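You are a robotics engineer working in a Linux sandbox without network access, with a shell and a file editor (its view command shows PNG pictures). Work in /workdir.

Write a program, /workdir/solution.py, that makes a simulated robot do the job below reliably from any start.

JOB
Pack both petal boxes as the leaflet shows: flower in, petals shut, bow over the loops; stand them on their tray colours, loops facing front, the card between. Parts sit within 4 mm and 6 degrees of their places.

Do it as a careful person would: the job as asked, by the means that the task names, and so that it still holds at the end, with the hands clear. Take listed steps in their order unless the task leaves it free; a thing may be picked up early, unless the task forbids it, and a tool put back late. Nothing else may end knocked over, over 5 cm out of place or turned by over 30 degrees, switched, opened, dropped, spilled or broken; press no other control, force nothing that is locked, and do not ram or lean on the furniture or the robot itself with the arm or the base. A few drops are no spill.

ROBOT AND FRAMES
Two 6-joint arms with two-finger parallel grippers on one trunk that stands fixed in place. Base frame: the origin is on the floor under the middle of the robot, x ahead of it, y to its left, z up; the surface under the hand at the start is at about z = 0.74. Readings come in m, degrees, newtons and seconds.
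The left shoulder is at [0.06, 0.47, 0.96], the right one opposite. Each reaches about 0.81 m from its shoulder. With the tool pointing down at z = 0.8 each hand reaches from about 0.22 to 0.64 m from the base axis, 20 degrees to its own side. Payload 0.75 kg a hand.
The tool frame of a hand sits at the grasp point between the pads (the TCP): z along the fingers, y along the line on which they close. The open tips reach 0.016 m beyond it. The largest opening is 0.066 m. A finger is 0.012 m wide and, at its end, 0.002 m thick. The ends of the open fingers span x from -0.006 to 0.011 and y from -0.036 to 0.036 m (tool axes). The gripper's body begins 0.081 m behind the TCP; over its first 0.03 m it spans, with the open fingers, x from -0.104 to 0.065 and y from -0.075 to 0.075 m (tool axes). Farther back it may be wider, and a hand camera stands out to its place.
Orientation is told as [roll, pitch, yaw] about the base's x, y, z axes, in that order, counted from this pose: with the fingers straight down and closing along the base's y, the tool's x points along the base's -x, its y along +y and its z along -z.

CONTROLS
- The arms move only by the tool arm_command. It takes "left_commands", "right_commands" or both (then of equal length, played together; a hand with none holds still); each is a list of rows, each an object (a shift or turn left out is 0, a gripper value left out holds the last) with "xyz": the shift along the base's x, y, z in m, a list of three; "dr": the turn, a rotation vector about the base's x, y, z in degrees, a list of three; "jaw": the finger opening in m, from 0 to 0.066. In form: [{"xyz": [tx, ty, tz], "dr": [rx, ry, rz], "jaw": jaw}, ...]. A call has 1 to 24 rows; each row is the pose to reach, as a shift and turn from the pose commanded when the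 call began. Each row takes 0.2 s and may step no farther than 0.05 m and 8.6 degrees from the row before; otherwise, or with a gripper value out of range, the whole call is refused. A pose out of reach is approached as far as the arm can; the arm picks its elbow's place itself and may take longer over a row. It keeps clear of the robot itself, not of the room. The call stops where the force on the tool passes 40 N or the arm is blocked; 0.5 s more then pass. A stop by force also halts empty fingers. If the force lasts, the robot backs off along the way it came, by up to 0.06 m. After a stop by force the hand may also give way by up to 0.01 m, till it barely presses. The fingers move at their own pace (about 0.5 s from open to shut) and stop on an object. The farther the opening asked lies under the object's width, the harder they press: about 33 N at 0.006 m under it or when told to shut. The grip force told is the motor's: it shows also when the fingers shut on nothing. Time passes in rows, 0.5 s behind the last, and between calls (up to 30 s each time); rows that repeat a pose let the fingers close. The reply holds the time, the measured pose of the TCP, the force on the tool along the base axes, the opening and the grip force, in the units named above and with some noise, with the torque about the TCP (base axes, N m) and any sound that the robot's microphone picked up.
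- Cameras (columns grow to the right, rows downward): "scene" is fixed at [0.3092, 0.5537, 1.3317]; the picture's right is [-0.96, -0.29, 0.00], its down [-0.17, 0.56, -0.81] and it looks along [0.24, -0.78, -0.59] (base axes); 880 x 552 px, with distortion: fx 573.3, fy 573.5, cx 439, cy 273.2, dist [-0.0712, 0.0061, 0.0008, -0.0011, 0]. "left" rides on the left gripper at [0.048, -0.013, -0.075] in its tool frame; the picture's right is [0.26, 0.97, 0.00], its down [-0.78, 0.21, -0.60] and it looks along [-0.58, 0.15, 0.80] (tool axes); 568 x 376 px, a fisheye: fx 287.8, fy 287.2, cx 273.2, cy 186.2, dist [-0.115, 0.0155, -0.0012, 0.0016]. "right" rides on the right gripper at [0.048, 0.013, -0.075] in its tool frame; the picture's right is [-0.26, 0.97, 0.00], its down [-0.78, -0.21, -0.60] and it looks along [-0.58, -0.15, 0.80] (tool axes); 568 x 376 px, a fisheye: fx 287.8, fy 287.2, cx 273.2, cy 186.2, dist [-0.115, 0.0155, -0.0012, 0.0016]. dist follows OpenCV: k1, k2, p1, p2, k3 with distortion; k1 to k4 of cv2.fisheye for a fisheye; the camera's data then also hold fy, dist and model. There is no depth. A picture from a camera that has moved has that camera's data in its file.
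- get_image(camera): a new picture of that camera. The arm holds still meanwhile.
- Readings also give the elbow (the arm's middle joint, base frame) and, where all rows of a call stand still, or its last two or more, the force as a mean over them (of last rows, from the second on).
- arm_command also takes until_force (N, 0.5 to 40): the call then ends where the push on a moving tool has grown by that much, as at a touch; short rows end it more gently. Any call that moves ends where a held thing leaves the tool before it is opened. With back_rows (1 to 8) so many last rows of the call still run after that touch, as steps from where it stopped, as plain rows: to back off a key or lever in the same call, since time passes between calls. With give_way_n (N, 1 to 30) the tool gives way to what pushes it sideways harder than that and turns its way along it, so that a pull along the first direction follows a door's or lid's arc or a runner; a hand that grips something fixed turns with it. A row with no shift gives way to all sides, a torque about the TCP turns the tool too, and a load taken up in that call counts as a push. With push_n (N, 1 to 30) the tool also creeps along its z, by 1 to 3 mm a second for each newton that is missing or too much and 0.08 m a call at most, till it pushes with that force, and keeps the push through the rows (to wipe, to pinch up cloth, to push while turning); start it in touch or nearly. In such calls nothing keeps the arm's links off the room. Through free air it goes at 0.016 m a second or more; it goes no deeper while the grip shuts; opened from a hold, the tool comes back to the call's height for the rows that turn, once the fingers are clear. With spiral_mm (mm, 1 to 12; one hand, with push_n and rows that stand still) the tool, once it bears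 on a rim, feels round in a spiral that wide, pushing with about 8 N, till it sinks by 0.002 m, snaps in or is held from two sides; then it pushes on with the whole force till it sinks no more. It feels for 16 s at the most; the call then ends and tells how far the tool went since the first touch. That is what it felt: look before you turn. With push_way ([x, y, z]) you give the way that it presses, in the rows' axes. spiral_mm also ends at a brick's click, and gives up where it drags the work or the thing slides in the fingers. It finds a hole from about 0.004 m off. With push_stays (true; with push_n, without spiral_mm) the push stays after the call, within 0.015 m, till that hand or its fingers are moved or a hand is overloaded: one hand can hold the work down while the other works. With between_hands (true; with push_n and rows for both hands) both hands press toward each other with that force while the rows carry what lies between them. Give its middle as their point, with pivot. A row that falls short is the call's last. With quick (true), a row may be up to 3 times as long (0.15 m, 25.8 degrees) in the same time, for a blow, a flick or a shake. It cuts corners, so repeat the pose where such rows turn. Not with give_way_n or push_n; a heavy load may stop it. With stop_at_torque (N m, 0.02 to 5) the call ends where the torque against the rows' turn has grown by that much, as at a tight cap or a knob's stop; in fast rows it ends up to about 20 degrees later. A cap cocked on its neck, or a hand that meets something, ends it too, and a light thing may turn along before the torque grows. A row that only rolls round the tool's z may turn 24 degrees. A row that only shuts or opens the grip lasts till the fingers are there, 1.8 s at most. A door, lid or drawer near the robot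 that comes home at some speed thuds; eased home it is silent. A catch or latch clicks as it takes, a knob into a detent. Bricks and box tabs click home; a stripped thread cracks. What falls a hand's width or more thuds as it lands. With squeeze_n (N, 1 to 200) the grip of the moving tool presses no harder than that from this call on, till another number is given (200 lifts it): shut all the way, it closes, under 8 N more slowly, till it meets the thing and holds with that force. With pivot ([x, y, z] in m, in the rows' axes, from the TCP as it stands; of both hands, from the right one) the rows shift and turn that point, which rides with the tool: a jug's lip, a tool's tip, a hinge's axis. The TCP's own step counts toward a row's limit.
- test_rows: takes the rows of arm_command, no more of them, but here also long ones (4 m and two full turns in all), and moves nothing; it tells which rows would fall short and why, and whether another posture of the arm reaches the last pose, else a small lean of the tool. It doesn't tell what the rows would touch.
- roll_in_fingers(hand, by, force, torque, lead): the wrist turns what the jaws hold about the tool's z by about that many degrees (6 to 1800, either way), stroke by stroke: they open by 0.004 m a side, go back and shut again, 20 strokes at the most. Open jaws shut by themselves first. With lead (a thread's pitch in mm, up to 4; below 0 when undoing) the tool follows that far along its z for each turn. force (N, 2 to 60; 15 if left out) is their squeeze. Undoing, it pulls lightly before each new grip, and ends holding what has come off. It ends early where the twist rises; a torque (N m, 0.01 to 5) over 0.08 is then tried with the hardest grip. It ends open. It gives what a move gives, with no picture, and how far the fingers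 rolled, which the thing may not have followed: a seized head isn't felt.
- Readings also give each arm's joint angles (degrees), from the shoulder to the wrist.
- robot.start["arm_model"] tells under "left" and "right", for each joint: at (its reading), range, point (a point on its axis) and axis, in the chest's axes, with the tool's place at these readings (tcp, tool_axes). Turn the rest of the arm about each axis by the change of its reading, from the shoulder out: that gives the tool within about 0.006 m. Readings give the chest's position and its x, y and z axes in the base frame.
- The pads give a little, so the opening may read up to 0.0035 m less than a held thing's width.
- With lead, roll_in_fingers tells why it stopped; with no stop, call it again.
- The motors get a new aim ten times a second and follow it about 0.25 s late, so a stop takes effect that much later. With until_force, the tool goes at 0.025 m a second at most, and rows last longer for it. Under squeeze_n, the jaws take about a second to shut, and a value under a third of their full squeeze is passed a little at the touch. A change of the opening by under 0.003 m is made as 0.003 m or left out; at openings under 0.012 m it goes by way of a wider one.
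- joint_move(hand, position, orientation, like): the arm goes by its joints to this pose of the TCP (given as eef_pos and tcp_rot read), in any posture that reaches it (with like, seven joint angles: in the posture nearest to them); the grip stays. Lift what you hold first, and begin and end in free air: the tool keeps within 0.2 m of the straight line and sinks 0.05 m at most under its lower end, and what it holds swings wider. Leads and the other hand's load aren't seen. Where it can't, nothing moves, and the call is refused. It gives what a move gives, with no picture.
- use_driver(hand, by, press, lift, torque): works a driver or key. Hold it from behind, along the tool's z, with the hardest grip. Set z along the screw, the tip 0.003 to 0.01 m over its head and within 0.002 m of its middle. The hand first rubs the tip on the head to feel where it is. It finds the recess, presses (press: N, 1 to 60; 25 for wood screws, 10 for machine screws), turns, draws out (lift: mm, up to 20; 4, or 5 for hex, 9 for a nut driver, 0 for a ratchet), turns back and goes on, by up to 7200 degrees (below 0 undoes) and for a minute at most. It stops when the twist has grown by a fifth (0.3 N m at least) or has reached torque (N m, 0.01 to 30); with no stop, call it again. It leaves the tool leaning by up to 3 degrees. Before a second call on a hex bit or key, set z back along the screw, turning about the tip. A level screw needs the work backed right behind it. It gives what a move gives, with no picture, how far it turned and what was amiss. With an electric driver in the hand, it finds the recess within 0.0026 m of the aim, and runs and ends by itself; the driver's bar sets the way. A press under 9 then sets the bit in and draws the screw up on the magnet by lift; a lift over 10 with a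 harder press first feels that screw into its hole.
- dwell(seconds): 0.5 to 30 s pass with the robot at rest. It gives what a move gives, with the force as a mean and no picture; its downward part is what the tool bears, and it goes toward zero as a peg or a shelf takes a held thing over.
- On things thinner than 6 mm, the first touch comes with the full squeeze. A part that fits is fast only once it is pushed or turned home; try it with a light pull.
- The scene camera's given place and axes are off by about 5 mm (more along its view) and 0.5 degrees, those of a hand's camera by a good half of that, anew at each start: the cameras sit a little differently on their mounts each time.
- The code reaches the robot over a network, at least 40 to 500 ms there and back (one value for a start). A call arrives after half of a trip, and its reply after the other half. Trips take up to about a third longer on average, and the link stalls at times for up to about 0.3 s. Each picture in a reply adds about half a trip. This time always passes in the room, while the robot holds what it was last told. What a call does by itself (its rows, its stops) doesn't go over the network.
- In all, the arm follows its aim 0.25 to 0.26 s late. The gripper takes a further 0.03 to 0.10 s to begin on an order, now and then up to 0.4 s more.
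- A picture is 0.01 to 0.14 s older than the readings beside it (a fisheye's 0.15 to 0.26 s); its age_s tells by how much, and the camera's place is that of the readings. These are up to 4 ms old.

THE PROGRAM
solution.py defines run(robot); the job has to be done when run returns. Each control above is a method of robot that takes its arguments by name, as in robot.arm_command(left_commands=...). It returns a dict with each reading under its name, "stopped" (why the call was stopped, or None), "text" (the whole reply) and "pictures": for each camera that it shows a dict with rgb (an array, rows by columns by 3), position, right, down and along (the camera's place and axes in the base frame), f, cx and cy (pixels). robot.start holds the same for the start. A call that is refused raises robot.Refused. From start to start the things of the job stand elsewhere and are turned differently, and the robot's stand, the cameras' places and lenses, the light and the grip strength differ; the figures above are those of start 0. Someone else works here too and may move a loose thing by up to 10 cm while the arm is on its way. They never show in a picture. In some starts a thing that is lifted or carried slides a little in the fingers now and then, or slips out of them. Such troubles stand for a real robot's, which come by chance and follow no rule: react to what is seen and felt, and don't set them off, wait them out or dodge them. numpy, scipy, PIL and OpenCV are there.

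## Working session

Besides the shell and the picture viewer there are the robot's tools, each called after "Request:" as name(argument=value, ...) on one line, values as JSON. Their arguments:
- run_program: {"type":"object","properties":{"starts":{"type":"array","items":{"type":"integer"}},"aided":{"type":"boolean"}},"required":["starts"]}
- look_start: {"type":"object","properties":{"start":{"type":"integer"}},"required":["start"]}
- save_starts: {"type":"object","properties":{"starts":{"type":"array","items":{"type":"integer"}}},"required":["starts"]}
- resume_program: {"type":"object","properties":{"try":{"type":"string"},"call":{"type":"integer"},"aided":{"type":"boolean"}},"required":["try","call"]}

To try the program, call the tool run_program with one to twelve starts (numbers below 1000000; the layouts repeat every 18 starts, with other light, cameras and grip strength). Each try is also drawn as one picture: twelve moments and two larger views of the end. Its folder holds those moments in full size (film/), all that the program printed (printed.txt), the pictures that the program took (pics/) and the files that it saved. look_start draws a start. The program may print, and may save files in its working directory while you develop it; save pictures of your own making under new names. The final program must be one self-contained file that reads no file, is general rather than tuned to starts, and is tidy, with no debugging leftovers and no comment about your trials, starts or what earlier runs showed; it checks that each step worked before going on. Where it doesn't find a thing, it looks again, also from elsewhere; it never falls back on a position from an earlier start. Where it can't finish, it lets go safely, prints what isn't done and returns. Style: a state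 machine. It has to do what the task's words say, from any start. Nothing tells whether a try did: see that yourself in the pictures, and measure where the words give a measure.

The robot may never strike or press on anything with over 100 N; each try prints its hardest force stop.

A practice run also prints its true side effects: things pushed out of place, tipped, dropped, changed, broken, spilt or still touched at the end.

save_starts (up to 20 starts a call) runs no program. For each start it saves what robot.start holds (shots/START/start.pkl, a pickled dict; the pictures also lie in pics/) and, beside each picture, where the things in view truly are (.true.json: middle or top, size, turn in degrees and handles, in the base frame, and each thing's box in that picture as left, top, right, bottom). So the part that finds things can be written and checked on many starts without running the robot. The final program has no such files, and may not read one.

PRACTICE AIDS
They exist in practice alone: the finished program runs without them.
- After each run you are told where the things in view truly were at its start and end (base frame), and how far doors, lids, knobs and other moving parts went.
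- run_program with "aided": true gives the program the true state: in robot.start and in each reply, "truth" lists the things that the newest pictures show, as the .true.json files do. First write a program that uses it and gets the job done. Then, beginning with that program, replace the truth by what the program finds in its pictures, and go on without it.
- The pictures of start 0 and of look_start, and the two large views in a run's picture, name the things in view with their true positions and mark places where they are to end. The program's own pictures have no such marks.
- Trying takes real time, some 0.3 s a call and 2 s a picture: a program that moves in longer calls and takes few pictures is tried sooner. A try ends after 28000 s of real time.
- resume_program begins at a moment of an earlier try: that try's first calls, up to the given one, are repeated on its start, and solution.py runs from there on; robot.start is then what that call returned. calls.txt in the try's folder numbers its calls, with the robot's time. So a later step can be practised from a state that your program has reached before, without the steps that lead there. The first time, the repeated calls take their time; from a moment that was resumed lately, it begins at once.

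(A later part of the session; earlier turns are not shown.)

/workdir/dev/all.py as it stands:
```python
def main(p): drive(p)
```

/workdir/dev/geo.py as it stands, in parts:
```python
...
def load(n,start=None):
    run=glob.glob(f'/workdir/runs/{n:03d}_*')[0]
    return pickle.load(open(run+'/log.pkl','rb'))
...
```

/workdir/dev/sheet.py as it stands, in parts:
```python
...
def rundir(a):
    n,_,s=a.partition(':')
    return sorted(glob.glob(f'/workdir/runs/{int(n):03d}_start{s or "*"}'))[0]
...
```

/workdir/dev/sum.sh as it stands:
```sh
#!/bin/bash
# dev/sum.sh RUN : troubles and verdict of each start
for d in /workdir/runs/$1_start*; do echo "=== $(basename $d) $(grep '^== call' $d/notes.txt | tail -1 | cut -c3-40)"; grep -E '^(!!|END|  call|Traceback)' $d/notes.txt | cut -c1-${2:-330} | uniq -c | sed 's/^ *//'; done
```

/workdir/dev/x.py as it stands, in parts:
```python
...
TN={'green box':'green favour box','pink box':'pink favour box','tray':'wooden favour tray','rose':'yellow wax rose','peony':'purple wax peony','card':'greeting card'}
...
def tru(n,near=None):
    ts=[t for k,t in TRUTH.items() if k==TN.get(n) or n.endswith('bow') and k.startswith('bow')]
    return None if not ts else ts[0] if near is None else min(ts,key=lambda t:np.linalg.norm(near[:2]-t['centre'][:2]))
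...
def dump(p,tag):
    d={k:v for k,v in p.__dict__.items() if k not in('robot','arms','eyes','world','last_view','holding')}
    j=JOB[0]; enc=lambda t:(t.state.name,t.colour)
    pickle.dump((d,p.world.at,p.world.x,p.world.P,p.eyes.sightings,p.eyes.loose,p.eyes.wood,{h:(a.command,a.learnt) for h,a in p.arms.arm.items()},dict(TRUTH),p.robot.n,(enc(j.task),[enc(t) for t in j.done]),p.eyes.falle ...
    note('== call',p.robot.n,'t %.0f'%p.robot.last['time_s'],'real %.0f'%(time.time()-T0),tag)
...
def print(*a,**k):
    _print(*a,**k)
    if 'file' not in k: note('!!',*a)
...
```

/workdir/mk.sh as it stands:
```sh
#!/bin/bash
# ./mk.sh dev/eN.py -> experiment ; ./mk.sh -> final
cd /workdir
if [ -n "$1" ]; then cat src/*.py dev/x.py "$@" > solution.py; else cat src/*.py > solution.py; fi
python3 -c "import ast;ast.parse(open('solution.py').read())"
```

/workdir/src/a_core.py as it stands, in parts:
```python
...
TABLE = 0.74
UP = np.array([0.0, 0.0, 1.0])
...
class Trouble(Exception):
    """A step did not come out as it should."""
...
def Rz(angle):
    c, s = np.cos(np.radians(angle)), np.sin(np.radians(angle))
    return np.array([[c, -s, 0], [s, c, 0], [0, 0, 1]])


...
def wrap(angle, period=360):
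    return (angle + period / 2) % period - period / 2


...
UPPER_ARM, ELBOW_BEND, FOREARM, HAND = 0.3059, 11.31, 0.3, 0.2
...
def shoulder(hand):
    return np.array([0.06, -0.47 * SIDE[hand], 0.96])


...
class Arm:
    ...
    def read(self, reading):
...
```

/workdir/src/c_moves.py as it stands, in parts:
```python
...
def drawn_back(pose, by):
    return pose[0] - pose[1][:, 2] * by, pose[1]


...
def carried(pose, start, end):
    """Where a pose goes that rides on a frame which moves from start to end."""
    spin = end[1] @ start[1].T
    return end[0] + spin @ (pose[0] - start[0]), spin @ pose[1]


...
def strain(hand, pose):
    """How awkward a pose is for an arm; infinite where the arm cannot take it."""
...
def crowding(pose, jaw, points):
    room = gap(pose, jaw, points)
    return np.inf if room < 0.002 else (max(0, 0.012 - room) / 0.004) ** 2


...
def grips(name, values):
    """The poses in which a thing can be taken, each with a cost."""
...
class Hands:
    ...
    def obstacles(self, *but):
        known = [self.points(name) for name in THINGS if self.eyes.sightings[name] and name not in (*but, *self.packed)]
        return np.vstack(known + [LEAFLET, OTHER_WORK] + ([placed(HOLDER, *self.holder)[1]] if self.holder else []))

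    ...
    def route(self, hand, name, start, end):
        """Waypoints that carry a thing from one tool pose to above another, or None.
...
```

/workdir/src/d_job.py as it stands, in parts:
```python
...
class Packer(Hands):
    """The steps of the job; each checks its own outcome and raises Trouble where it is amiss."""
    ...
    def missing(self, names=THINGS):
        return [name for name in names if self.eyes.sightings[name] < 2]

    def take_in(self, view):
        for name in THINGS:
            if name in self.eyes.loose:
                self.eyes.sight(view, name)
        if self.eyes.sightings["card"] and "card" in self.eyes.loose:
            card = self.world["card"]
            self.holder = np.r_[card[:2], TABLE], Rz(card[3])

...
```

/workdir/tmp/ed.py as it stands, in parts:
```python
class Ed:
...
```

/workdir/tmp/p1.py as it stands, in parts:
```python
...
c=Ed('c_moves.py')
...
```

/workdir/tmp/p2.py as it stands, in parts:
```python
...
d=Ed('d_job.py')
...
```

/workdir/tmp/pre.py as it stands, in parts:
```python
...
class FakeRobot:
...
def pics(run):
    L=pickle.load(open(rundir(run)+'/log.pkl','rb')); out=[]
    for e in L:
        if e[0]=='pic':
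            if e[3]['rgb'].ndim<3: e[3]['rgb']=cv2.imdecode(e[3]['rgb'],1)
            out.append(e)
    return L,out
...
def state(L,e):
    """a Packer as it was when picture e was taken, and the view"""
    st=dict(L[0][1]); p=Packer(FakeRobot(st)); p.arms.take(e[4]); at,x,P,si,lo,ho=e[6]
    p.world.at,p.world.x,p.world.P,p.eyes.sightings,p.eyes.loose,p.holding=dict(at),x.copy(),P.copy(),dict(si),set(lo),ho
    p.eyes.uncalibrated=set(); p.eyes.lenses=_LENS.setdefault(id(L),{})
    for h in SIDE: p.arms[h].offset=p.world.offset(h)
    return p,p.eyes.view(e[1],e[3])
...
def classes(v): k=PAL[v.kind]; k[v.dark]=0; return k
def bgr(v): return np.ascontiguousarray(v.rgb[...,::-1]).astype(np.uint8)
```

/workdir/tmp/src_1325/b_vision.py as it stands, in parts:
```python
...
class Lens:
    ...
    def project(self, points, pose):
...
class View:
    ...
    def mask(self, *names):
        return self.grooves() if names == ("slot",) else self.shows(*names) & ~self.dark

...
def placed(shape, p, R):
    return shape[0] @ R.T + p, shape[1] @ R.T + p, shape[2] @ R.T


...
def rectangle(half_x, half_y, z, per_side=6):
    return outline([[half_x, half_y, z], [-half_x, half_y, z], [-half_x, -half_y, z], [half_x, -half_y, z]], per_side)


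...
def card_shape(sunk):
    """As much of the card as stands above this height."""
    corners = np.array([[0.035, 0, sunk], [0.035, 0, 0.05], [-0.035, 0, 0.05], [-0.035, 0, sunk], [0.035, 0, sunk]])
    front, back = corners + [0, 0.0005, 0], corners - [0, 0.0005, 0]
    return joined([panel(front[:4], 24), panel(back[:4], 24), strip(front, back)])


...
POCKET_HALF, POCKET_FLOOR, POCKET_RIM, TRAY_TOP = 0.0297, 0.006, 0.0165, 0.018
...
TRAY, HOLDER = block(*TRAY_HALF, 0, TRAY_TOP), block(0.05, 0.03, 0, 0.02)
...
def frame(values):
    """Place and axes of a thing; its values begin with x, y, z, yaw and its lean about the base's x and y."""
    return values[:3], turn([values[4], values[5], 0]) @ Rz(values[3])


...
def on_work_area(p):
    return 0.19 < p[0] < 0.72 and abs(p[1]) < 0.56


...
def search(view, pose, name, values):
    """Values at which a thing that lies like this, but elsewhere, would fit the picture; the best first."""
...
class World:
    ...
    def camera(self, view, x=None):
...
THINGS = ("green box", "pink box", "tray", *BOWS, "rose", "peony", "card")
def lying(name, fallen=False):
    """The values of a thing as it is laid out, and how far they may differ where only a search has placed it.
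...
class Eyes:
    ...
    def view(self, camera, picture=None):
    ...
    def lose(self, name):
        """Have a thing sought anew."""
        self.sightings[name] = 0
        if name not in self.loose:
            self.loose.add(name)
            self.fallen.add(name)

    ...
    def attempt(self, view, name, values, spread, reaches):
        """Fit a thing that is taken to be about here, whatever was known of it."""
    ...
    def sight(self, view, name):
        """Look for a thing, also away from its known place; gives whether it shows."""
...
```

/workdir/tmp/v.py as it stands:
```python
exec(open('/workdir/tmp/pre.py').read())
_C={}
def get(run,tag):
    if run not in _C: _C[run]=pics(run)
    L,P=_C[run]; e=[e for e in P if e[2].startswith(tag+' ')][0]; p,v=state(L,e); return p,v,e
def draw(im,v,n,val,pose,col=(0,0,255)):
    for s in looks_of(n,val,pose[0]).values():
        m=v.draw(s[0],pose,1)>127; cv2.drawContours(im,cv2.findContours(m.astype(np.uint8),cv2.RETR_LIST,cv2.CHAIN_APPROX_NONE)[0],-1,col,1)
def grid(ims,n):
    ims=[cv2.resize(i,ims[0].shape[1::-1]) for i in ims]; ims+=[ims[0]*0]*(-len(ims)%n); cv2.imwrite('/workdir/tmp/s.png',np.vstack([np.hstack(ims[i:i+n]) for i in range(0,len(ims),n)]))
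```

```bash
cd /workdir; dev/sum.sh 067 | grep -v "^1 END" | head -40; grep -h "^END" runs/067_*/notes.txt | cut -c30-300; cat > tmp/t167.py <<'EOF'
exec(open('/workdir/tmp/v.py').read())
L,P=pics('67:167'); ims=[]
for e in P[:22]:
    p,v=state(L,e); t=e[5][TN['card']]; val=np.r_[t['centre'][:2],TABLE+0.008,t['yaw'],0,0,0.012]; pose=p.world.camera(v)
    uv=v.lens.project(np.array(t['centre']),pose)
    if 0<uv[0]<v.rgb.shape[1] and 0<uv[1]<v.rgb.shape[0]:
        vals,_=lying('card'); c=search(v,pose,'card',vals)
        print(e[2],e[1],p.eyes.sightings['card'],uv.round(),[np.round(x[[0,1,3]],3) for x in c[:3]],p.eyes.sight(v,'card'))
        x,y=uv.astype(int); a=np.pad(bgr(v),((60,60),(60,60),(0,0)))[y:y+120,x:x+120]; b=np.pad(classes(v),((60,60),(60,60),(0,0)))[y:y+120,x:x+120]
        ims+=[cv2.resize(a,(240,240)),cv2.resize(b,(240,240),interpolation=0)]
grid(ims[:24],6)
EOF
python3 tmp/t167.py
```

```text
=== 067_start162  call 446 t 685 real 1012 FINISH  -> E
=== 067_start163  call 414 t 644 real 964 FINISH  -> EN
=== 067_start164  call 463 t 700 real 994 FINISH  -> EN
=== 067_start166  call 479 t 750 real 1088 FINISH  -> E
1 !! BOW: the grip on the first bow is 0 mm wide
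=== 067_start167  call 152 t 288 real 385 SURVEY  -> FI
5 !! SURVEY: not found: card
=== 067_start169  call 397 t 621 real 915 FINISH  -> EN
=== 067_start170  call 456 t 738 real 1017 FINISH  -> E
=== 067_start172  call 353 t 577 real 838 CARD  -> RECO
1   call 220 stopped stopped in row 8 (left hand): the held thing left the tool; the commanded pose is now the measured one {'stopped in row 8 (left hand)': 'the held thing left the tool; the commanded pose is now the measured one'}
1 !! BOW: a move was stopped: stopped in row 8 (left hand): the held thing left the tool; the commanded pose is now the measured one
1 !! RECOVER: the first bow has slipped out of the fingers
3 !! CARD: no grip takes the card where it is to go
=== 067_start173  call 471 t 829 real 1113 FINISH  -> E
=== 067_start174  call 470 t 757 real 1060 FINISH  -> E
1 !! BOW: the grip on the second bow is 0 mm wide
=== 067_start175  call 402 t 582 real 867 FINISH  -> EN
=== 067_start178  call 471 t 678 real 1049 FINISH  -> E
 g [0, 1] z6 yaw 4 tilt 0 [-0.0, 4.4, -0.0, 5.4] fl [0, 0] z16 t0 bow [1, -1] z64 y0 t4 | p [0, -1] z6 yaw -4 tilt 0 [-0.0, 5.4, -0.0, 4.4] fl [-1, -1] z11 t0 bow [0, -1] z64 y0 t4 | card [0, 0] z31 y1 t0
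| g [0, 1] z6 yaw 4 tilt 0 [-0.0, 5.1, -0.0, 4.8] fl [0, 1] z16 t0 bow [0, 1] z64 y0 t4 | p [0, -1] z6 yaw -4 tilt 0 [-0.0, 5.1, -0.0, 4.8] fl [1, -2] z11 t0 bow [-1, -1] z64 y0 t4 | card [-1, 0] z31 y1 t0
| g [0, 1] z6 yaw 4 tilt 0 [-0.0, 4.8, -0.0, 4.8] fl [0, 0] z16 t0 bow [0, -1] z64 y0 t3 | p [0, -1] z6 yaw -4 tilt 0 [-0.0, 4.6, -0.0, 5.3] fl [1, 1] z11 t0 bow [0, -1] z64 y0 t3 | card [-1, 0] z31 y1 t0
 g [0, 0] z6 yaw 4 tilt 0 [-0.0, 4.6, -0.0, 5.1] fl [1, 1] z16 t0 bow [0, 1] z64 y0 t3 | p [0, -1] z6 yaw -4 tilt 0 [-0.0, 4.7, -0.0, 5.0] fl [-2, -1] z11 t0 bow [0, -1] z64 y0 t3 | card [-1, 0] z31 y1 t0
| g [39, -182] z0 yaw -10 tilt 0 [72.1, 72.2, 72.1, 72.2] fl [-155, 108] z15 t0 bow [272, 49] z6 y14 t0 | p [29, -134] z0 yaw 16 tilt 0 [72.1, 72.2, 72.1, 72.2] fl [143, -101] z10 t0 bow [102, 1] z6 y-12 t0 | card [257, -26] z33 y-9 t0
 g [0, 0] z6 yaw 4 tilt 0 [-0.0, 4.6, -0.0, 5.2] fl [1, 0] z16 t0 bow [0, 1] z64 y0 t3 | p [0, 0] z6 yaw -4 tilt 0 [-0.0, 5.0, -0.0, 4.8] fl [-1, 1] z11 t0 bow [0, -1] z64 y0 t4 | card [-1, 0] z31 y1 t0
| g [0, 0] z6 yaw 4 tilt 0 [-0.0, 5.0, -0.0, 4.7] fl [0, 1] z16 t0 bow [0, 1] z64 y0 t4 | p [0, 1] z6 yaw -4 tilt 0 [-0.0, 4.8, -0.0, 5.0] fl [-1, 0] z11 t0 bow [0, 1] z64 y0 t4 | card [0, 0] z31 y1 t0
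| g [1, -1] z6 yaw 4 tilt 0 [-0.0, 7.3, -0.0, 4.6] fl [0, 1] z16 t0 bow [0, 0] z64 y0 t3 | p [0, 1] z6 yaw -4 tilt 0 [-0.0, 3.5, -0.0, 6.3] fl [-1, 0] z11 t0 bow [0, 1] z64 y0 t4 | card [307, 325] z33 y30 t0
 g [0, -1] z6 yaw -4 tilt 0 [-0.0, 5.0, -0.0, 4.8] fl [-1, 0] z16 t0 bow [0, -1] z64 y0 t4 | p [0, 1] z6 yaw 4 tilt 0 [-0.0, 5.7, -0.0, 4.1] fl [-1, 1] z11 t0 bow [0, 1] z64 y0 t3 | card [1, 0] z31 y1 t0
| g [0, 0] z6 yaw 4 tilt 0 [-0.0, 4.9, -0.0, 4.9] fl [0, 0] z16 t0 bow [0, 1] z64 y0 t4 | p [0, 1] z6 yaw -4 tilt 0 [-0.0, 5.6, -0.0, 5.0] fl [-1, 0] z11 t0 bow [-1, -1] z64 y0 t4 | card [-1, 0] z31 y1 t0
| g [0, 0] z6 yaw 4 tilt 0 [-0.0, 5.1, -0.0, 4.7] fl [-1, -1] z16 t0 bow [-1, 2] z64 y0 t4 | p [-1, 0] z6 yaw -4 tilt 0 [-0.0, 5.2, -0.0, 4.7] fl [-1, 0] z11 t0 bow [0, 1] z64 y0 t4 | card [-1, 0] z31 y1 t0
 g [0, 0] z6 yaw 4 tilt 0 [-0.0, 4.9, -0.0, 4.8] fl [0, -1] z16 t0 bow [0, 1] z64 y0 t4 | p [0, 0] z6 yaw -4 tilt 0 [-0.0, 4.3, -0.0, 5.5] fl [0, -1] z11 t0 bow [0, 1] z64 y0 t4 | card [0, 0] z31 y1 t0
c3 survey scene 1 [609. 253.] [array([ 0.48, -0.28, 86.  ]), array([ 0.48, -0.28, 86.  ])] False
c6 survey left 1 [ 69. 199.] [] False
c9 survey left 1 [169. 204.] [array([ 0.49, -0.28, 88.  ]), array([ 0.49, -0.28, 88.  ])] False
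c15 survey left 1 [261. 324.] [] False
c19 survey right 1 [172. 202.] [] False
c22 survey right 1 [121.  17.] [array([ 0.48, -0.28, 84.  ]), array([ 0.48, -0.28, 84.  ])] False
c25 survey right 1 [267.  33.] [array([ 0.48, -0.28, 84.  ]), array([ 0.48, -0.28, 84.  ])] False
c28 survey right 1 [307. 118.] [array([ 0.48, -0.28, 84.  ]), array([ 0.48, -0.28, 84.  ])] False
c34 survey scene 1 [611. 255.] [array([ 0.48, -0.28, 84.  ]), array([ 0.48, -0.28, 84.  ])] False
c37 survey left 1 [ 25. 144.] [] False
c40 survey left 1 [102. 178.] [] False
c46 survey left 1 [173. 318.] [] False
c50 survey right 1 [224. 238.] [array([ 0.49, -0.28, 84.  ]), array([ 0.49, -0.28, 84.  ])] False
c53 survey right 1 [121.  62.] [array([ 0.48, -0.28, 84.  ]), array([ 0.48, -0.28, 84.  ])] False
c56 survey right 1 [259.  39.] [array([ 0.48, -0.28, 84.  ]), array([ 0.48, -0.28, 84.  ])] False
c59 survey right 1 [335. 114.] [array([ 0.48, -0.27, 86.  ]), array([ 0.48, -0.27, 86.  ])] False
c65 survey scene 1 [611. 255.] [array([ 0.48, -0.28, 84.  ]), array([ 0.48, -0.28, 84.  ])] False
c68 survey left 1 [ 56. 220.] [array([  0.49,  -0.26, -64.  ])] False
c71 survey left 1 [163. 229.] [array([ 0.49, -0.28, 86.  ]), array([ 0.49, -0.28, 86.  ])] False
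```

View /workdir/tmp/s.png

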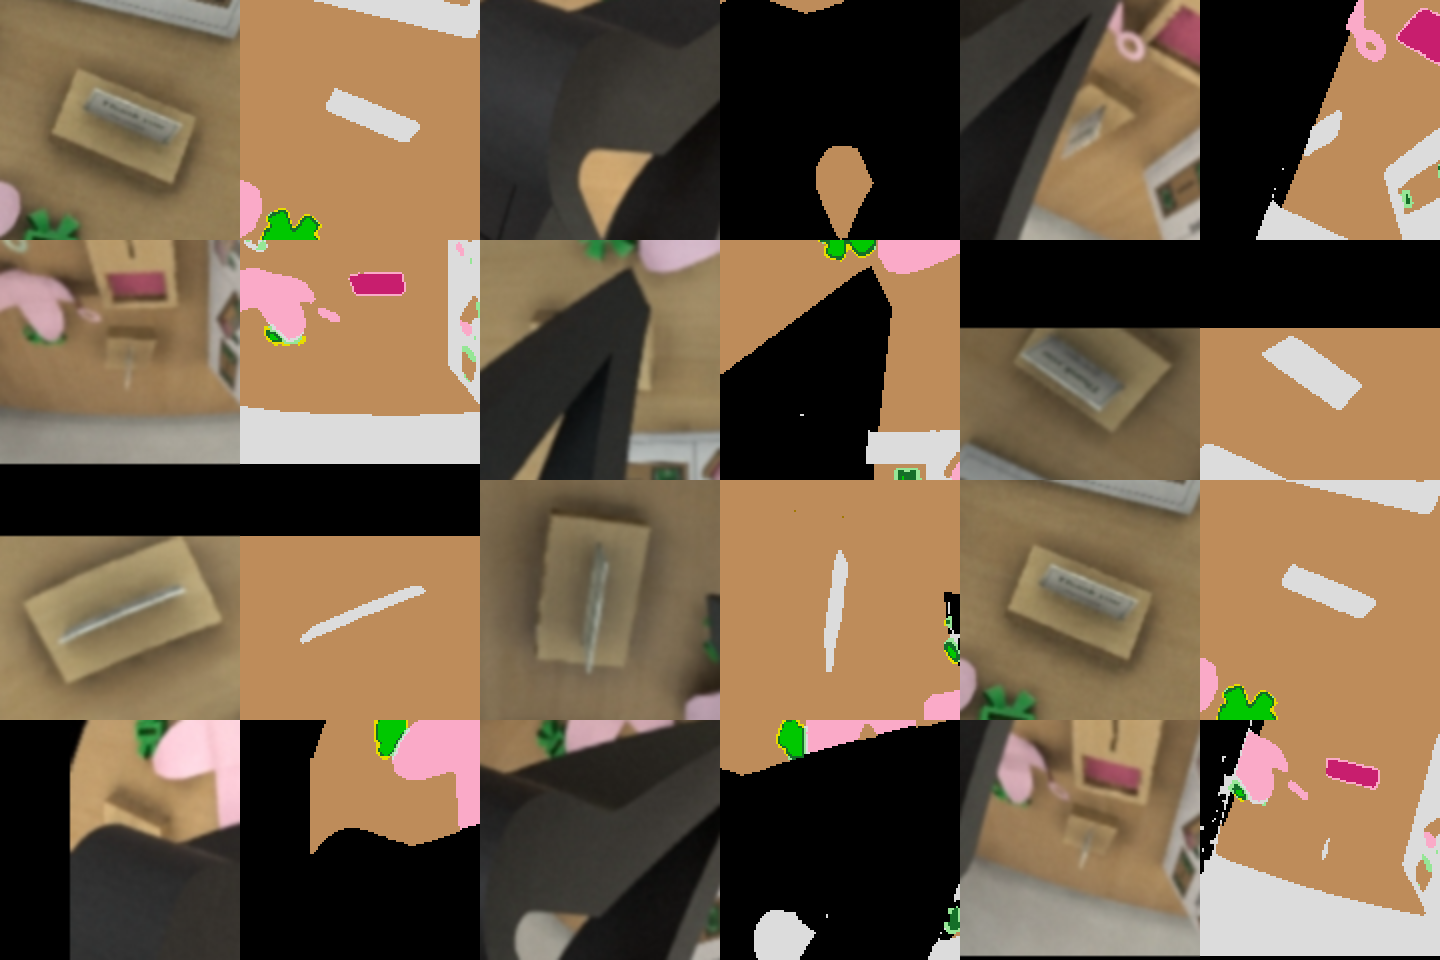

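```bash
cd /workdir; cat > tmp/t172.py <<'EOF'
exec(open('/workdir/tmp/v.py').read())
L,P=pics('67:167'); p,v=state(L,P[0]); print('167 card belief',p.world['card'])
st=L[0][1]; p=Packer(FakeRobot(st)); v=p.eyes.view('scene',st['pictures']['scene']); pose=p.world.camera(v); vals,spread=lying('card')
im=bgr(v)
for c in search(v,pose,'card',vals)[:4]:
    f=p.eyes.attempt(v,'card',c,spread,(5,4,3,3)); print(c[:4],f.fitting,f.in_sight); draw(im,v,'card',f.x[p.world.at['card']],pose)
cv2.imwrite('tmp/s.png',im)
L,P=pics('67:172'); p,v=state(L,P[-1]); D=pickle.load(open(sorted(glob.glob(rundir('67:172')+'/s3*.pkl'))[-1],'rb')); p.__dict__.update(D[0])
print(p.world['card'],p.world['tray'])
values=p.world['card']; pts=p.obstacles('card'); tray=p.world['tray']; yaw=values[3]; goal=(tray[:3]+UP*POCKET_FLOOR,Rz(yaw+wrap(tray[3]-yaw,180)))
n=0
for cost,pose in grips('card',values):
    s=strain('right',pose)
    if s<np.inf or n%7==0:
        place=carried(pose,frame(values),goal); w=pose[0]-HAND*pose[1][:,2]
        print('%.1f'%cost,pose[1][:,2].round(2),'stretch %.3f'%np.linalg.norm(w-shoulder('right')),'%.1f %.1f %.1f'%(s,strain('right',drawn_back(pose,0.08)),strain('right',place)),'%.1f %.1f'%(crowding(pose,0.024,pts),crowding(place,0.016,pts)),s<np.inf and p.route('right','card',pose,place) is not None)
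    n+=1
EOF
python3 tmp/t172.py
```

```text
167 card belief [ 0.52  0.21  0.75 77.93  0.    0.    0.01]
[ 0.58 -0.12  0.75 78.  ] 0.41228070175438597 0.59375
[ 0.52  0.2   0.75 74.  ] 0.7654320987654321 0.46551724137931033
[  0.67   0.03   0.75 -84.43   0.    -0.01   0.01] [  0.34  -0.     0.74 -92.48   0.     0.  ]
0.0 [ 0.  0. -1.] stretch 0.787 inf inf 1.1 inf 0.0 False
0.0 [ 0.  0. -1.] stretch 0.791 inf inf 0.5 inf 0.0 False
1.0 [ 0.07  0.01 -1.  ] stretch 0.775 inf inf 1.0 inf 0.0 False
1.0 [ 0.07  0.01 -1.  ] stretch 0.779 inf inf 0.3 inf 0.0 False
1.0 [-0.07 -0.01 -1.  ] stretch 0.799 inf inf 1.3 inf 0.0 False
1.0 [-0.07 -0.01 -1.  ] stretch 0.803 inf inf 0.8 inf 0.0 False
4.0 [ 0.14  0.01 -0.99] stretch 0.763 inf inf 1.0 inf 0.0 False
4.0 [ 0.14  0.01 -0.99] stretch 0.767 inf inf 0.1 inf 0.0 False
4.0 [-0.14 -0.01 -0.99] stretch 0.810 inf inf 1.5 inf 0.0 False
4.0 [-0.14 -0.01 -0.99] stretch 0.814 inf inf 1.1 inf 0.0 False
9.0 [ 0.21  0.02 -0.98] stretch 0.751 inf inf 1.1 inf 0.0 False
9.0 [ 0.21  0.02 -0.98] stretch 0.756 inf inf 0.1 inf 0.0 False
9.0 [-0.21 -0.02 -0.98] stretch 0.822 inf inf 1.8 inf 0.0 False
9.0 [-0.21 -0.02 -0.98] stretch 0.826 inf inf 1.5 inf 0.0 False
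```

View /workdir/tmp/s.png

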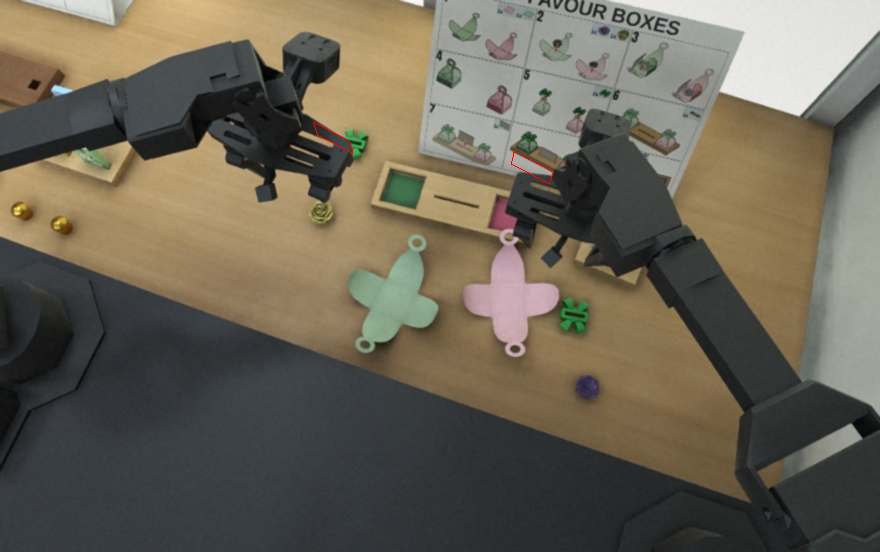

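```bash
cd /workdir; nproc; cat > tmp/fp.py <<'EOF'
exec(open('/workdir/tmp/v.py').read())
from multiprocessing import Pool
def holder_share(v,pose,val):
    p,R=frame(val); top=v.draw(rectangle(0.05,0.03,0,1)[None,:4]@R.T+np.r_[p[:2],TABLE+0.02],pose)>0
    card=v.draw(placed(card_shape(0.012),p,R)[0],pose)>0; m=top&~card
    return (v.mask('wood')&m).sum()/max(m.sum(),1)
def one(d):
    r=d.split('/')[-1]; L,P=pics('%d:%s'%(int(r[:3]),r.split('start')[1])); out=[]
    T=dict(P[8][5])
    for e in P[:9]:
        for k,t in e[5].items(): T.setdefault(k,t)
    views=[]
    p=Packer(FakeRobot(L[0][1])); views.append(('start',p,p.eyes.view('scene',L[0][1]['pictures']['scene'])))
    for e in P[:9]:
        if 'survey' in e[2]: views.append((e[2].split()[0],*state(L,e)))
    for tag,p,v in views:
        pose=p.world.camera(v)
        for n in THINGS:
            if n=='second bow': continue
            vals,spread=lying(n)
            for c in search(v,pose,n,vals)[:4]:
                f=p.eyes.attempt(v,n,c,spread,(5,4,3,3)); x=f.x[p.world.at[n]]; t=tru(T,n,x)
                if f.fitting>0.6 and f.in_sight>0.45 and t:
                    out.append((r,tag,v.camera,n,np.linalg.norm(x[:2]-t['centre'][:2]),x[:4],f.fitting,f.in_sight,holder_share(v,pose,x) if n=='card' else 0))
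    return out
if __name__=='__main__':
    ds=sorted(sum([glob.glob('/workdir/runs/%s_*'%r) for r in sys.argv[1:]],[]))
    R=sum(Pool(4).map(one,ds),[]); pickle.dump(R,open('/workdir/tmp/fp.pkl','wb'))
    for n in THINGS:
        a=[r for r in R if r[3]==n]; print(n,len(a),'false',sum(r[4]>0.035 for r in a))
    for r in R:
        if r[4]>0.035: print(r[0][4:],r[1],r[2],r[3],'%.2f'%r[4],r[5],'%.2f %.2f %.2f'%r[6:])
    print('true cards, wood share',np.percentile([r[8] for r in R if r[3]=='card' and r[4]<0.035],[0,2,5,10,25,50]))
EOF
time python3 tmp/fp.py 058 059 064 067
```

```text
2
green box 353 false 0
pink box 341 false 0
tray 259 false 0
first bow 652 false 6
second bow 0 false 0
rose 220 false 0
peony 206 false 10
card 434 false 48
start116 c3 scene card 0.72 [  0.48   0.44   0.75 -72.42] 0.78 0.68 0.47
start118 c28 right card 0.34 [  0.66   0.02   0.75 -85.38] 0.71 1.00 0.68
start124 c3 scene card 0.74 [  0.4    0.4    0.75 -81.68] 0.73 0.62 0.62
start124 c3 scene card 0.74 [  0.39   0.4    0.75 -87.53] 0.85 0.59 0.63
start125 c3 scene card 0.22 [  0.58  -0.12   0.75 -89.35] 0.70 0.53 0.26
start125 c3 scene card 0.22 [  0.58  -0.12   0.75 -88.62] 0.70 0.53 0.25
start125 c6 left peony 0.04 [ 0.31 -0.26  0.74  0.  ] 1.00 1.00 0.00
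start126 c28 right card 0.45 [ 0.7   0.05  0.75 88.67] 0.69 0.62 0.60
start126 c28 right card 0.45 [ 0.7   0.05  0.75 88.42] 0.67 0.62 0.60
start127 start scene card 0.24 [  0.63  -0.15   0.75 -85.89] 0.61 0.66 0.33
start127 c3 scene card 0.63 [  0.64   0.33   0.75 -88.07] 0.60 0.73 0.38
start135 c6 left first bow 0.04 [ 0.25 -0.3   0.74 33.47] 0.85 1.00 0.00
start135 c9 left card 0.38 [ 0.69  0.12  0.75 -2.73] 0.65 0.82 0.56
start135 c9 left card 0.38 [ 0.69  0.12  0.75 -2.57] 0.63 0.84 0.56
start135 c19 right peony 0.04 [ 0.4  -0.44  0.74 -0.  ] 1.00 1.00 0.00
start137 c19 right first bow 0.04 [  0.34   0.31   0.74 -25.3 ] 0.97 0.81 0.00
start137 c19 right first bow 0.05 [ 0.34  0.31  0.74 34.28] 0.86 0.79 0.00
start139 c6 left peony 0.07 [ 0.27 -0.37  0.74 -0.  ] 1.00 0.91 0.00
start139 c19 right peony 0.04 [ 0.29 -0.33  0.74  0.  ] 1.00 1.00 0.00
start141 c6 left card 0.05 [  0.59  -0.35   0.75 -57.53] 0.77 0.67 0.53
start144 c3 scene card 0.68 [ 0.23  0.15  0.75 83.38] 0.76 0.48 0.38
start144 c9 left card 0.52 [0.71 0.12 0.75 0.61] 0.70 0.59 0.72
start144 c9 left card 0.52 [0.71 0.12 0.75 0.41] 0.68 0.58 0.70
start144 c28 right card 0.45 [ 0.69  0.05  0.75 88.66] 0.66 0.91 0.67
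start144 c28 right card 0.45 [ 0.69  0.05  0.75 89.41] 0.68 0.92 0.68
start145 c19 right first bow 0.04 [ 0.32  0.26  0.74 35.74] 0.68 1.00 0.00
start146 c3 scene card 0.27 [ 0.61 -0.5   0.75 86.04] 0.66 0.62 0.37
start146 c3 scene card 0.27 [ 0.61 -0.5   0.75 86.04] 0.66 0.62 0.37
start146 c6 left card 0.13 [  0.58  -0.34   0.75 -38.62] 0.91 0.74 0.45
start150 c19 right peony 0.04 [ 0.39 -0.33  0.74 -0.  ] 0.84 1.00 0.00
start157 c3 scene card 0.71 [  0.5    0.45   0.75 -77.49] 0.82 0.64 0.40
start157 c6 left peony 0.06 [ 0.27 -0.37  0.74  0.  ] 1.00 0.91 0.00
start157 c19 right peony 0.04 [ 0.29 -0.34  0.74 -0.  ] 1.00 1.00 0.00
start159 start scene card 0.08 [ 0.51 -0.31  0.75 28.16] 0.90 0.48 0.53
start159 start scene card 0.13 [  0.68  -0.22   0.75 -15.48] 0.65 0.52 0.71
start162 c28 right card 0.45 [  0.7    0.05   0.75 -91.  ] 0.60 0.74 0.63
start163 start scene card 0.24 [  0.32  -0.04   0.75 -55.99] 0.88 0.57 0.30
start164 c6 left card 0.16 [  0.6   -0.36   0.75 -37.94] 0.98 0.72 0.47
start166 c6 left card 0.05 [ 0.51 -0.29  0.75 76.33] 0.93 0.65 0.16
start166 c6 left card 0.05 [ 0.51 -0.29  0.75 76.33] 0.93 0.65 0.16
start167 start scene card 0.48 [ 0.52  0.2   0.75 78.95] 0.77 0.47 0.34
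start170 c3 scene card 0.26 [ 0.27 -0.21  0.75 83.32] 0.91 0.48 0.37
start170 c3 scene card 0.26 [ 0.27 -0.21  0.75 83.32] 0.91 0.48 0.37
start170 c28 right card 0.31 [ 0.68 -0.01  0.75 80.78] 0.82 0.50 0.56
start170 c28 right card 0.31 [ 0.68 -0.01  0.75 80.9 ] 0.82 0.49 0.56
start172 c3 scene card 0.22 [  0.63  -0.1    0.75 -43.07] 0.79 0.62 0.30
start172 c28 right card 0.43 [  0.26  -0.49   0.75 -17.5 ] 0.71 0.89 0.74
start172 c28 right card 0.34 [ 0.66  0.01  0.75 92.34] 0.69 1.00 0.67
start172 c28 right card 0.34 [ 0.66  0.01  0.75 92.34] 0.69 1.00 0.67
start173 c6 left card 0.04 [ 0.54 -0.34  0.75 94.42] 0.67 0.48 0.02
start173 c6 left card 0.04 [  0.54  -0.33   0.75 -85.08] 0.67 0.48 0.01
start173 c19 right card 0.57 [ 0.19  0.16  0.75 86.31] 0.78 0.45 0.55
start173 c19 right card 0.60 [ 0.2   0.2   0.75 86.54] 0.79 0.49 0.55
start174 start scene card 0.09 [ 0.49 -0.18  0.75 39.4 ] 0.96 0.47 0.53
start174 c19 right first bow 0.04 [ 0.36 -0.33  0.74 58.95] 0.91 1.00 0.00
start174 c19 right first bow 0.04 [ 0.36 -0.33  0.74 -5.5 ] 0.73 1.00 0.00
start174 c19 right peony 0.06 [ 0.66 -0.17  0.74  0.  ] 1.00 1.00 0.00
start174 c19 right card 0.04 [  0.49  -0.24   0.75 -83.37] 0.96 0.50 0.58
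start175 c6 left peony 0.06 [ 0.27 -0.37  0.74 -0.  ] 1.00 1.00 0.00
start175 c19 right peony 0.04 [ 0.29 -0.33  0.74 -0.  ] 1.00 1.00 0.00
start175 c25 right card 0.22 [ 0.65 -0.23  0.75 -1.07] 0.80 0.50 0.61
start178 c3 scene card 0.75 [  0.54   0.44   0.75 -81.58] 0.77 0.63 0.31
start178 c3 scene card 0.75 [  0.54   0.44   0.75 -81.77] 0.77 0.63 0.32
start178 c28 right card 0.45 [  0.25  -0.49   0.75 -10.41] 0.63 0.88 0.75
true cards, wood share [0.   0.13 0.56 0.78 0.96 0.98]
real	1m32.911s
user	2m55.002s
sys	0m3.883s
```

```bash
cd /workdir; cat > tmp/p3.py <<'EOF'
exec(open('/workdir/tmp/ed.py').read())
b=Ed('b_vision.py')
b('''def search(view, pose, name, values):''','''def stands_in_wood(view, pose, card):
    """The leaflet and the arms have grey patches too, but only the card has its wooden holder all round it."""
    p, R = frame(card)
    holder = view.draw(placed(HOLDER, np.r_[p[:2], TABLE], R)[0][-1:], pose) > view.draw(placed(card_shape(card[6]), p, R)[0], pose)
    return np.count_nonzero(view.mask("wood") & holder) > 0.84 * np.count_nonzero(holder)


def search(view, pose, name, values):''')
b('''            if score > 0.42 and on_work_area(at):
                found.append((score, np.r_[at[:2], values[2], values[3] + wrap(yaw - values[3], 180), values[4:]]))
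''','''            there = np.r_[at[:2], values[2], values[3] + wrap(yaw - values[3], 180), values[4:]]
            if score > 0.42 and on_work_area(at) and (kind != "card" or stands_in_wood(view, pose, there)):
                found.append((score, there))
''')
c=Ed('c_moves.py')
c('''            if transfer is None:
                raise Trouble(f"no grip takes''','''            if transfer is None:
                self.eyes.lose(name)
                raise Trouble(f"no grip takes''')
d=Ed('d_job.py')
d('''        self.take_in(self.eyes.view("scene"))
        lower, aside''','''        for name in self.missing() if self.surveys else ():
            self.eyes.lose(name)
        self.take_in(self.eyes.view("scene"))
        lower, aside''')
EOF
python3 tmp/p3.py && ./mk.sh && time python3 tmp/fp.py 058 059 064 067 | grep -v "peony 0\|bow 0"; python3 - <<'EOF'
import pickle,collections
R=pickle.load(open('/workdir/tmp/fp.pkl','rb')); C=collections.defaultdict(set)
for r in R:
    if r[3]=='card' and r[4]<0.06: C[r[0]].add(r[1])
print(len(C),sorted(len(v) for v in C.values()))
EOF
```

```text
green box 352 false 0
pink box 340 false 0
tray 258 false 0
first bow 653 false 6
rose 220 false 1
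peony 206 false 10
card 331 false 0
start146 c3 scene rose 0.04 [0.46 0.35 0.74 0.  ] 0.94 1.00 0.00
true cards, wood share [0.83 0.89 0.93 0.95 0.97 0.98]
36 [3, 3, 4, 4, 4, 4, 4, 4, 4, 5, 5, 5, 5, 5, 5, 5, 6, 6, 6, 6, 6, 6, 6, 6, 6, 6, 6, 6, 7, 7, 7, 7, 7, 7, 7, 7]
real	1m24.264s
user	2m41.770s
sys	0m3.285s
```

```bash
cd /workdir; cat > tmp/p4.py <<'EOF'
exec(open('/workdir/tmp/ed.py').read())
d=Ed('d_job.py')
d('''        for name in self.missing() if self.surveys else ():
            self.eyes.lose(name)
''','''        if self.surveys and self.missing(["card"]):      # what only one picture showed may be something else that is grey
            self.eyes.lose("card")
''')
EOF
python3 tmp/p4.py && ./mk.sh && python3 - <<'EOF'
import ast,re
src=open('/workdir/solution.py').read(); t=ast.parse(src)
names=set()
for n in ast.walk(t):
    if isinstance(n,(ast.FunctionDef,ast.ClassDef)): names.add(n.name)
for n in t.body:
    if isinstance(n,ast.Assign):
        for x in ast.walk(n):
            if isinstance(x,ast.Name) and isinstance(x.ctx,ast.Store): names.add(x.id)
for n in sorted(names):
    if len(re.findall(r'\b'+n+r'\b',src))<2: print('unused',n)
L=src.split('\n'); print(len(L),sum(len(l)>120 for l in L),sum(len(l)>130 for l in L),max(map(len,L)))
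EOF
grep -h "== call" runs/067_start173/notes.txt | cut -c1-70
```

```text
2230 66 23 147
== call 2 t 5 real 6 WAKE  -> SURVEY
== call 28 t 60 real 83 SURVEY  -> CLEAR
== call 87 t 175 real 230 CLEAR  -> FETCH_TRAY
== call 101 t 206 real 267 FETCH_TRAY  -> SET_OUT
== call 121 t 239 real 319 SET_OUT green -> FLOWER
== call 180 t 336 real 436 FLOWER green -> SINK
== call 192 t 360 real 461 SINK green -> SET_OUT
== call 211 t 394 real 508 SET_OUT pink -> FLOWER
== call 249 t 460 real 593 FLOWER pink -> SINK
== call 261 t 484 real 623 SINK pink -> SHUT
== call 285 t 524 real 683 SHUT  -> BOW
== call 309 t 566 real 742 BOW green -> BOW
== call 332 t 606 real 797 BOW pink -> SEAT
== call 332 t 606 real 797 SEAT  -> STAND
== call 386 t 692 real 940 STAND  -> CARD
== call 423 t 746 real 1017 CARD  -> UPRIGHT
== call 427 t 757 real 1028 UPRIGHT  -> TIGHTEN
== call 461 t 809 real 1095 TIGHTEN  -> CHECK
== call 465 t 818 real 1104 CHECK  -> FINISH
== call 471 t 829 real 1113 FINISH  -> END
```

```bash
cd /workdir; ./mk.sh dev/all.py
```

```text
(no output)
```

Request:
run_program(starts=[183,186,189,194,195,197,185,190,184,193,191,188], aided=true)

```text
start 183: the program ran to its end; ended at 821 s after 436 calls; force stops 0; side effects: none; picture: runs/068_start183/film.png
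truly, at the start (base frame, m): wooden favour tray middle [0.494, -0.023, 0.749], turned -95.0 degrees; green favour box middle [0.306, 0.024, 0.74], turned -69.0 degrees; yellow wax rose middle [0.447, 0.285, 0.755], turned -87.0 degrees; ribbon bow middle [0.355, 0.15, 0.746], turned -103.0 degrees; pink favour box middle [0.377, -0.151, 0.74], turned -25.0 degrees; purple wax peony middle [0.427, -0.308, 0.75], turned -86.0 degrees; ribbon bow middle [0.291, -0.333, 0.746], turned 29.0 degrees; greeting card middle [0.512, -0.321, 0.773], turned -96.0 degrees; pink box right petal middle [0.355, -0.197, 0.752], turned to 72.2 degrees (shut 0.0, open 70.0); green box front loop petal middle [0.285, 0.077, 0.757], turned to 72.1 degrees (shut 0.0, open 70.0); pink box back loop petal middle [0.428, -0.175, 0.757], turned to 72.1 degrees (shut 0.0, open 70.0); pink box front loop petal middle [0.325, -0.127, 0.757], turned to 72.1 degrees (shut 0.0, open 70.0); green box left petal middle [0.353, 0.042, 0.752], turned to 72.2 degrees (shut 0.0, open 70.0); pink box left petal middle [0.398, -0.106, 0.752], turned to 72.2 degrees (shut 0.0, open 70.0); green box right petal middle [0.259, 0.006, 0.752], turned to 72.2 degrees (shut 0.0, open 70.0); green box back loop petal middle [0.326, -0.029, 0.757], turned to 72.1 degrees (shut 0.0, open 70.0)
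truly, at the end (base frame, m): wooden favour tray middle [0.332, 0.0, 0.749], turned -89.0 degrees; green favour box middle [0.331, 0.09, 0.746], turned -175.0 degrees; yellow wax rose middle [0.332, 0.088, 0.762], turned -140.0 degrees; ribbon bow middle [0.33, 0.09, 0.81], turned 4.0 degrees; pink favour box middle [0.334, -0.09, 0.746], turned 177.0 degrees; purple wax peony middle [0.334, -0.091, 0.757], turned -30.0 degrees; ribbon bow middle [0.335, -0.09, 0.81], turned 177.0 degrees; greeting card middle [0.332, 0.001, 0.771], turned -88.0 degrees; green wax tablet middle [0.359, 0.575, 0.785], turned -90.0 degrees; brass finial middle [0.239, 0.58, 0.755], turned -90.0 degrees; pink wax tablet middle [0.439, 0.575, 0.785], turned -90.0 degrees; yellow wax tablet middle [0.359, 0.655, 0.785], turned -90.0 degrees; tablet holder middle [0.399, 0.615, 0.75], turned -90.0 degrees; blue wax tablet middle [0.439, 0.655, 0.785], turned -90.0 degrees; card holder middle [0.512, -0.321, 0.75], turned -97.0 degrees; pink box left petal middle [0.332, -0.117, 0.772], turned to 5.2 degrees (shut 0.0, open 70.0)
truly, parts that move: pink box right petal turns from 0 (shut) to 70 (open) degrees: 72.2 at the start, -0 to 84 on the way, 5 at the end; green box front loop petal turns from 0 (shut) to 70 (open) degrees: 72.1 at the start, -0 to 74.4 on the way, -0 at the end; pink box back loop petal turns from 0 (shut) to 70 (open) degrees: 72.1 at the start, -0 to 72.1 on the way, -0 at the end; pink box front loop petal turns from 0 (shut) to 70 (open) degrees: 72.1 at the start, -0 to 72.1 on the way, -0 at the end; green box left petal turns from 0 (shut) to 70 (open) degrees: 72.2 at the start, -0 to 84 on the way, 4.3 at the end; pink box left petal turns from 0 (shut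) to 70 (open) degrees: 72.2 at the start, -0 to 73.6 on the way, 5.2 at the end; green box right petal turns from 0 (shut) to 70 (open) degrees: 72.2 at the start, -0 to 73.1 on the way, 5.5 at the end; green box back loop petal turns from 0 (shut) to 70 (open) degrees: 72.1 at the start, -0 to 72.1 on the way, -0 at the end
CLEAR: the grip on the second bow is 0 mm wide

start 186: the program ran to its end; ended at 648 s after 435 calls; force stops 0; side effects: none; picture: runs/068_start186/film.png
truly, at the start (base frame, m): wooden favour tray middle [0.538, -0.063, 0.749], turned -84.0 degrees; green favour box middle [0.378, 0.114, 0.74], turned -67.0 degrees; yellow wax rose middle [0.42, -0.038, 0.755], turned -23.0 degrees; ribbon bow middle [0.328, 0.003, 0.746], turned -176.0 degrees; pink favour box middle [0.31, -0.083, 0.74], turned -105.0 degrees; purple wax peony middle [0.429, -0.343, 0.75], turned 62.0 degrees; ribbon bow middle [0.529, -0.287, 0.746], turned -4.0 degrees; greeting card middle [0.622, -0.273, 0.773], turned -97.0 degrees; green box back loop petal middle [0.4, 0.062, 0.757], turned to 72.1 degrees (shut 0.0, open 70.0); green box right petal middle [0.331, 0.094, 0.752], turned to 72.2 degrees (shut 0.0, open 70.0); pink box front loop petal middle [0.324, -0.028, 0.757], turned to 72.1 degrees (shut 0.0, open 70.0); green box front loop petal middle [0.355, 0.166, 0.757], turned to 72.1 degrees (shut 0.0, open 70.0); green box left petal middle [0.424, 0.134, 0.752], turned to 72.2 degrees (shut 0.0, open 70.0); pink box right petal middle [0.261, -0.07, 0.752], turned to 72.2 degrees (shut 0.0, open 70.0); pink box left petal middle [0.358, -0.096, 0.752], turned to 72.2 degrees (shut 0.0, open 70.0); pink box back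 loop petal middle [0.295, -0.138, 0.757], turned to 72.1 degrees (shut 0.0, open 70.0)
truly, at the end (base frame, m): wooden favour tray middle [0.338, 0.005, 0.749], turned -89.0 degrees; green favour box middle [0.337, 0.095, 0.746], turned -175.0 degrees; ribbon bow middle [0.338, 0.095, 0.81], turned 5.0 degrees; pink favour box middle [0.339, -0.085, 0.746], turned -3.0 degrees; ribbon bow middle [0.338, -0.085, 0.81], turned 177.0 degrees; greeting card middle [0.338, 0.005, 0.771], turned -88.0 degrees; green wax tablet middle [0.409, 0.525, 0.785], turned -90.0 degrees; yellow wax tablet middle [0.409, 0.605, 0.785], turned -90.0 degrees; tablet holder middle [0.449, 0.565, 0.75], turned -90.0 degrees; green box right petal middle [0.334, 0.121, 0.772], turned to 4.8 degrees (shut 0.0, open 70.0); pink box right petal middle [0.338, -0.112, 0.772], turned to 5.1 degrees (shut 0.0, open 70.0); green box back loop petal middle [0.315, 0.093, 0.779], turned to -0.0 degrees (shut 0.0, open 70.0); pink box front loop petal middle [0.318, -0.084, 0.779], turned to -0.0 degrees (shut 0.0, open 70.0); green box front loop petal middle [0.358, 0.097, 0.779], turned to -0.0 degrees (shut 0.0, open 70.0); pink box back loop petal middle [0.36, -0.086, 0.779], turned to -0.0 degrees (shut 0.0, open 70.0); green box left petal middle [0.339, 0.068, 0.772], turned to 4.9 degrees (shut 0.0, open 70.0)
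truly, parts that move: green box back loop petal turns from 0 (shut) to 70 (open) degrees: 72.1 at the start, -0 to 74.9 on the way, -0 at the end; green box right petal turns from 0 (shut) to 70 (open) degrees: 72.2 at the start, -0 to 84 on the way, 4.8 at the end; pink box front loop petal turns from 0 (shut) to 70 (open) degrees: 72.1 at the start, -0 to 72.1 on the way, -0 at the end; green box front loop petal turns from 0 (shut) to 70 (open) degrees: 72.1 at the start, -0 to 72.1 on the way, -0 at the end; green box left petal turns from 0 (shut) to 70 (open) degrees: 72.2 at the start, -0 to 84 on the way, 4.9 at the end; pink box right petal turns from 0 (shut) to 70 (open) degrees: 72.2 at the start, -0 to 72.6 on the way, 5.1 at the end; pink box left petal turns from 0 (shut) to 70 (open) degrees: 72.2 at the start, -0 to 84 on the way, 4.7 at the end; pink box back loop petal turns from 0 (shut) to 70 (open) degrees: 72.1 at the start, -0 to 72.1 on the way, -0 at the end

start 189: the program ran to its end; ended at 828 s after 518 calls; force stops 0; side effects: none; picture: runs/068_start189/film.png
truly, at the start (base frame, m): wooden favour tray middle [0.51, -0.004, 0.749], turned -80.0 degrees; green favour box middle [0.374, -0.015, 0.74], turned 61.0 degrees; yellow wax rose middle [0.258, 0.172, 0.755], turned -19.0 degrees; ribbon bow middle [0.438, 0.282, 0.746], turned 169.0 degrees; pink favour box middle [0.398, -0.227, 0.74], turned 99.0 degrees; purple wax peony middle [0.394, -0.398, 0.75], turned -135.0 degrees; ribbon bow middle [0.259, -0.261, 0.746], turned 107.0 degrees; greeting card middle [0.519, -0.218, 0.773], turned -95.0 degrees; pink box left petal middle [0.348, -0.235, 0.752], turned to 72.2 degrees (shut 0.0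, open 70.0); pink box back loop petal middle [0.389, -0.171, 0.757], turned to 72.1 degrees (shut 0.0, open 70.0); pink box front loop petal middle [0.407, -0.283, 0.757], turned to 72.1 degrees (shut 0.0, open 70.0); pink box right petal middle [0.448, -0.219, 0.752], turned to 72.2 degrees (shut 0.0, open 70.0); green box front loop petal middle [0.346, -0.065, 0.757], turned to 72.1 degrees (shut 0.0, open 70.0); green box left petal middle [0.33, 0.009, 0.752], turned to 72.2 degrees (shut 0.0, open 70.0); card holder middle [0.519, -0.218, 0.75], turned -95.0 degrees; green box back loop petal middle [0.401, 0.035, 0.757], turned to 72.1 degrees (shut 0.0, open 70.0)
truly, at the end (base frame, m): wooden favour tray middle [0.333, -0.006, 0.749], turned -91.0 degrees; green favour box middle [0.334, 0.084, 0.746], turned -177.0 degrees; yellow wax rose middle [0.335, 0.085, 0.762], turned -135.0 degrees; ribbon bow middle [0.336, 0.084, 0.81], turned 3.0 degrees; pink favour box middle [0.332, -0.096, 0.746], turned 175.0 degrees; purple wax peony middle [0.331, -0.095, 0.757], turned -50.0 degrees; ribbon bow middle [0.331, -0.096, 0.81], turned 175.0 degrees; greeting card middle [0.333, -0.005, 0.771], turned -90.0 degrees; green wax tablet middle [0.359, 0.575, 0.785], turned -90.0 degrees; pink wax tablet middle [0.439, 0.575, 0.785], turned -90.0 degrees; tablet holder middle [0.399, 0.615, 0.75], turned -90.0 degrees; blue wax tablet middle [0.439, 0.655, 0.785], turned -90.0 degrees; green box right petal middle [0.333, 0.111, 0.772], turned to 4.4 degrees (shut 0.0, open 70.0); pink box left petal middle [0.329, -0.122, 0.772], turned to 4.4 degrees (shut 0.0, open 70.0); green box back loop petal middle [0.313, 0.083, 0.779], turned to -0.0 degrees (shut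 0.0, open 70.0); card holder middle [0.518, -0.218, 0.75], turned -96.0 degrees
truly, parts that move: pink box left petal turns from 0 (shut) to 70 (open) degrees: 72.2 at the start, -0 to 84 on the way, 4.4 at the end; pink box back loop petal turns from 0 (shut) to 70 (open) degrees: 72.1 at the start, -0 to 72.1 on the way, -0 at the end; pink box front loop petal turns from 0 (shut) to 70 (open) degrees: 72.1 at the start, -0 to 72.1 on the way, -0 at the end; pink box right petal turns from 0 (shut) to 70 (open) degrees: 72.2 at the start, -0 to 84 on the way, 5.3 at the end; green box front loop petal turns from 0 (shut) to 70 (open) degrees: 72.1 at the start, -0 to 72.1 on the way, -0 at the end; green box left petal turns from 0 (shut) to 70 (open) degrees: 72.2 at the start, -0 to 84 on the way, 5.3 at the end; green box back loop petal turns from 0 (shut) to 70 (open) degrees: 72.1 at the start, -0 to 72.1 on the way, -0 at the end; green box right petal turns from 0 (shut) to 70 (open) degrees: 72.2 at the start, -0 to 72.9 on the way, 4.4 at the end
FLOWER: a move was stopped: stopped in row 5 (left hand): the held thing left the tool; the commanded pose is now the measured one

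start 194: the program ran to its end; ended at 666 s after 459 calls; force stops 0; side effects: none; picture: runs/068_start194/film.png
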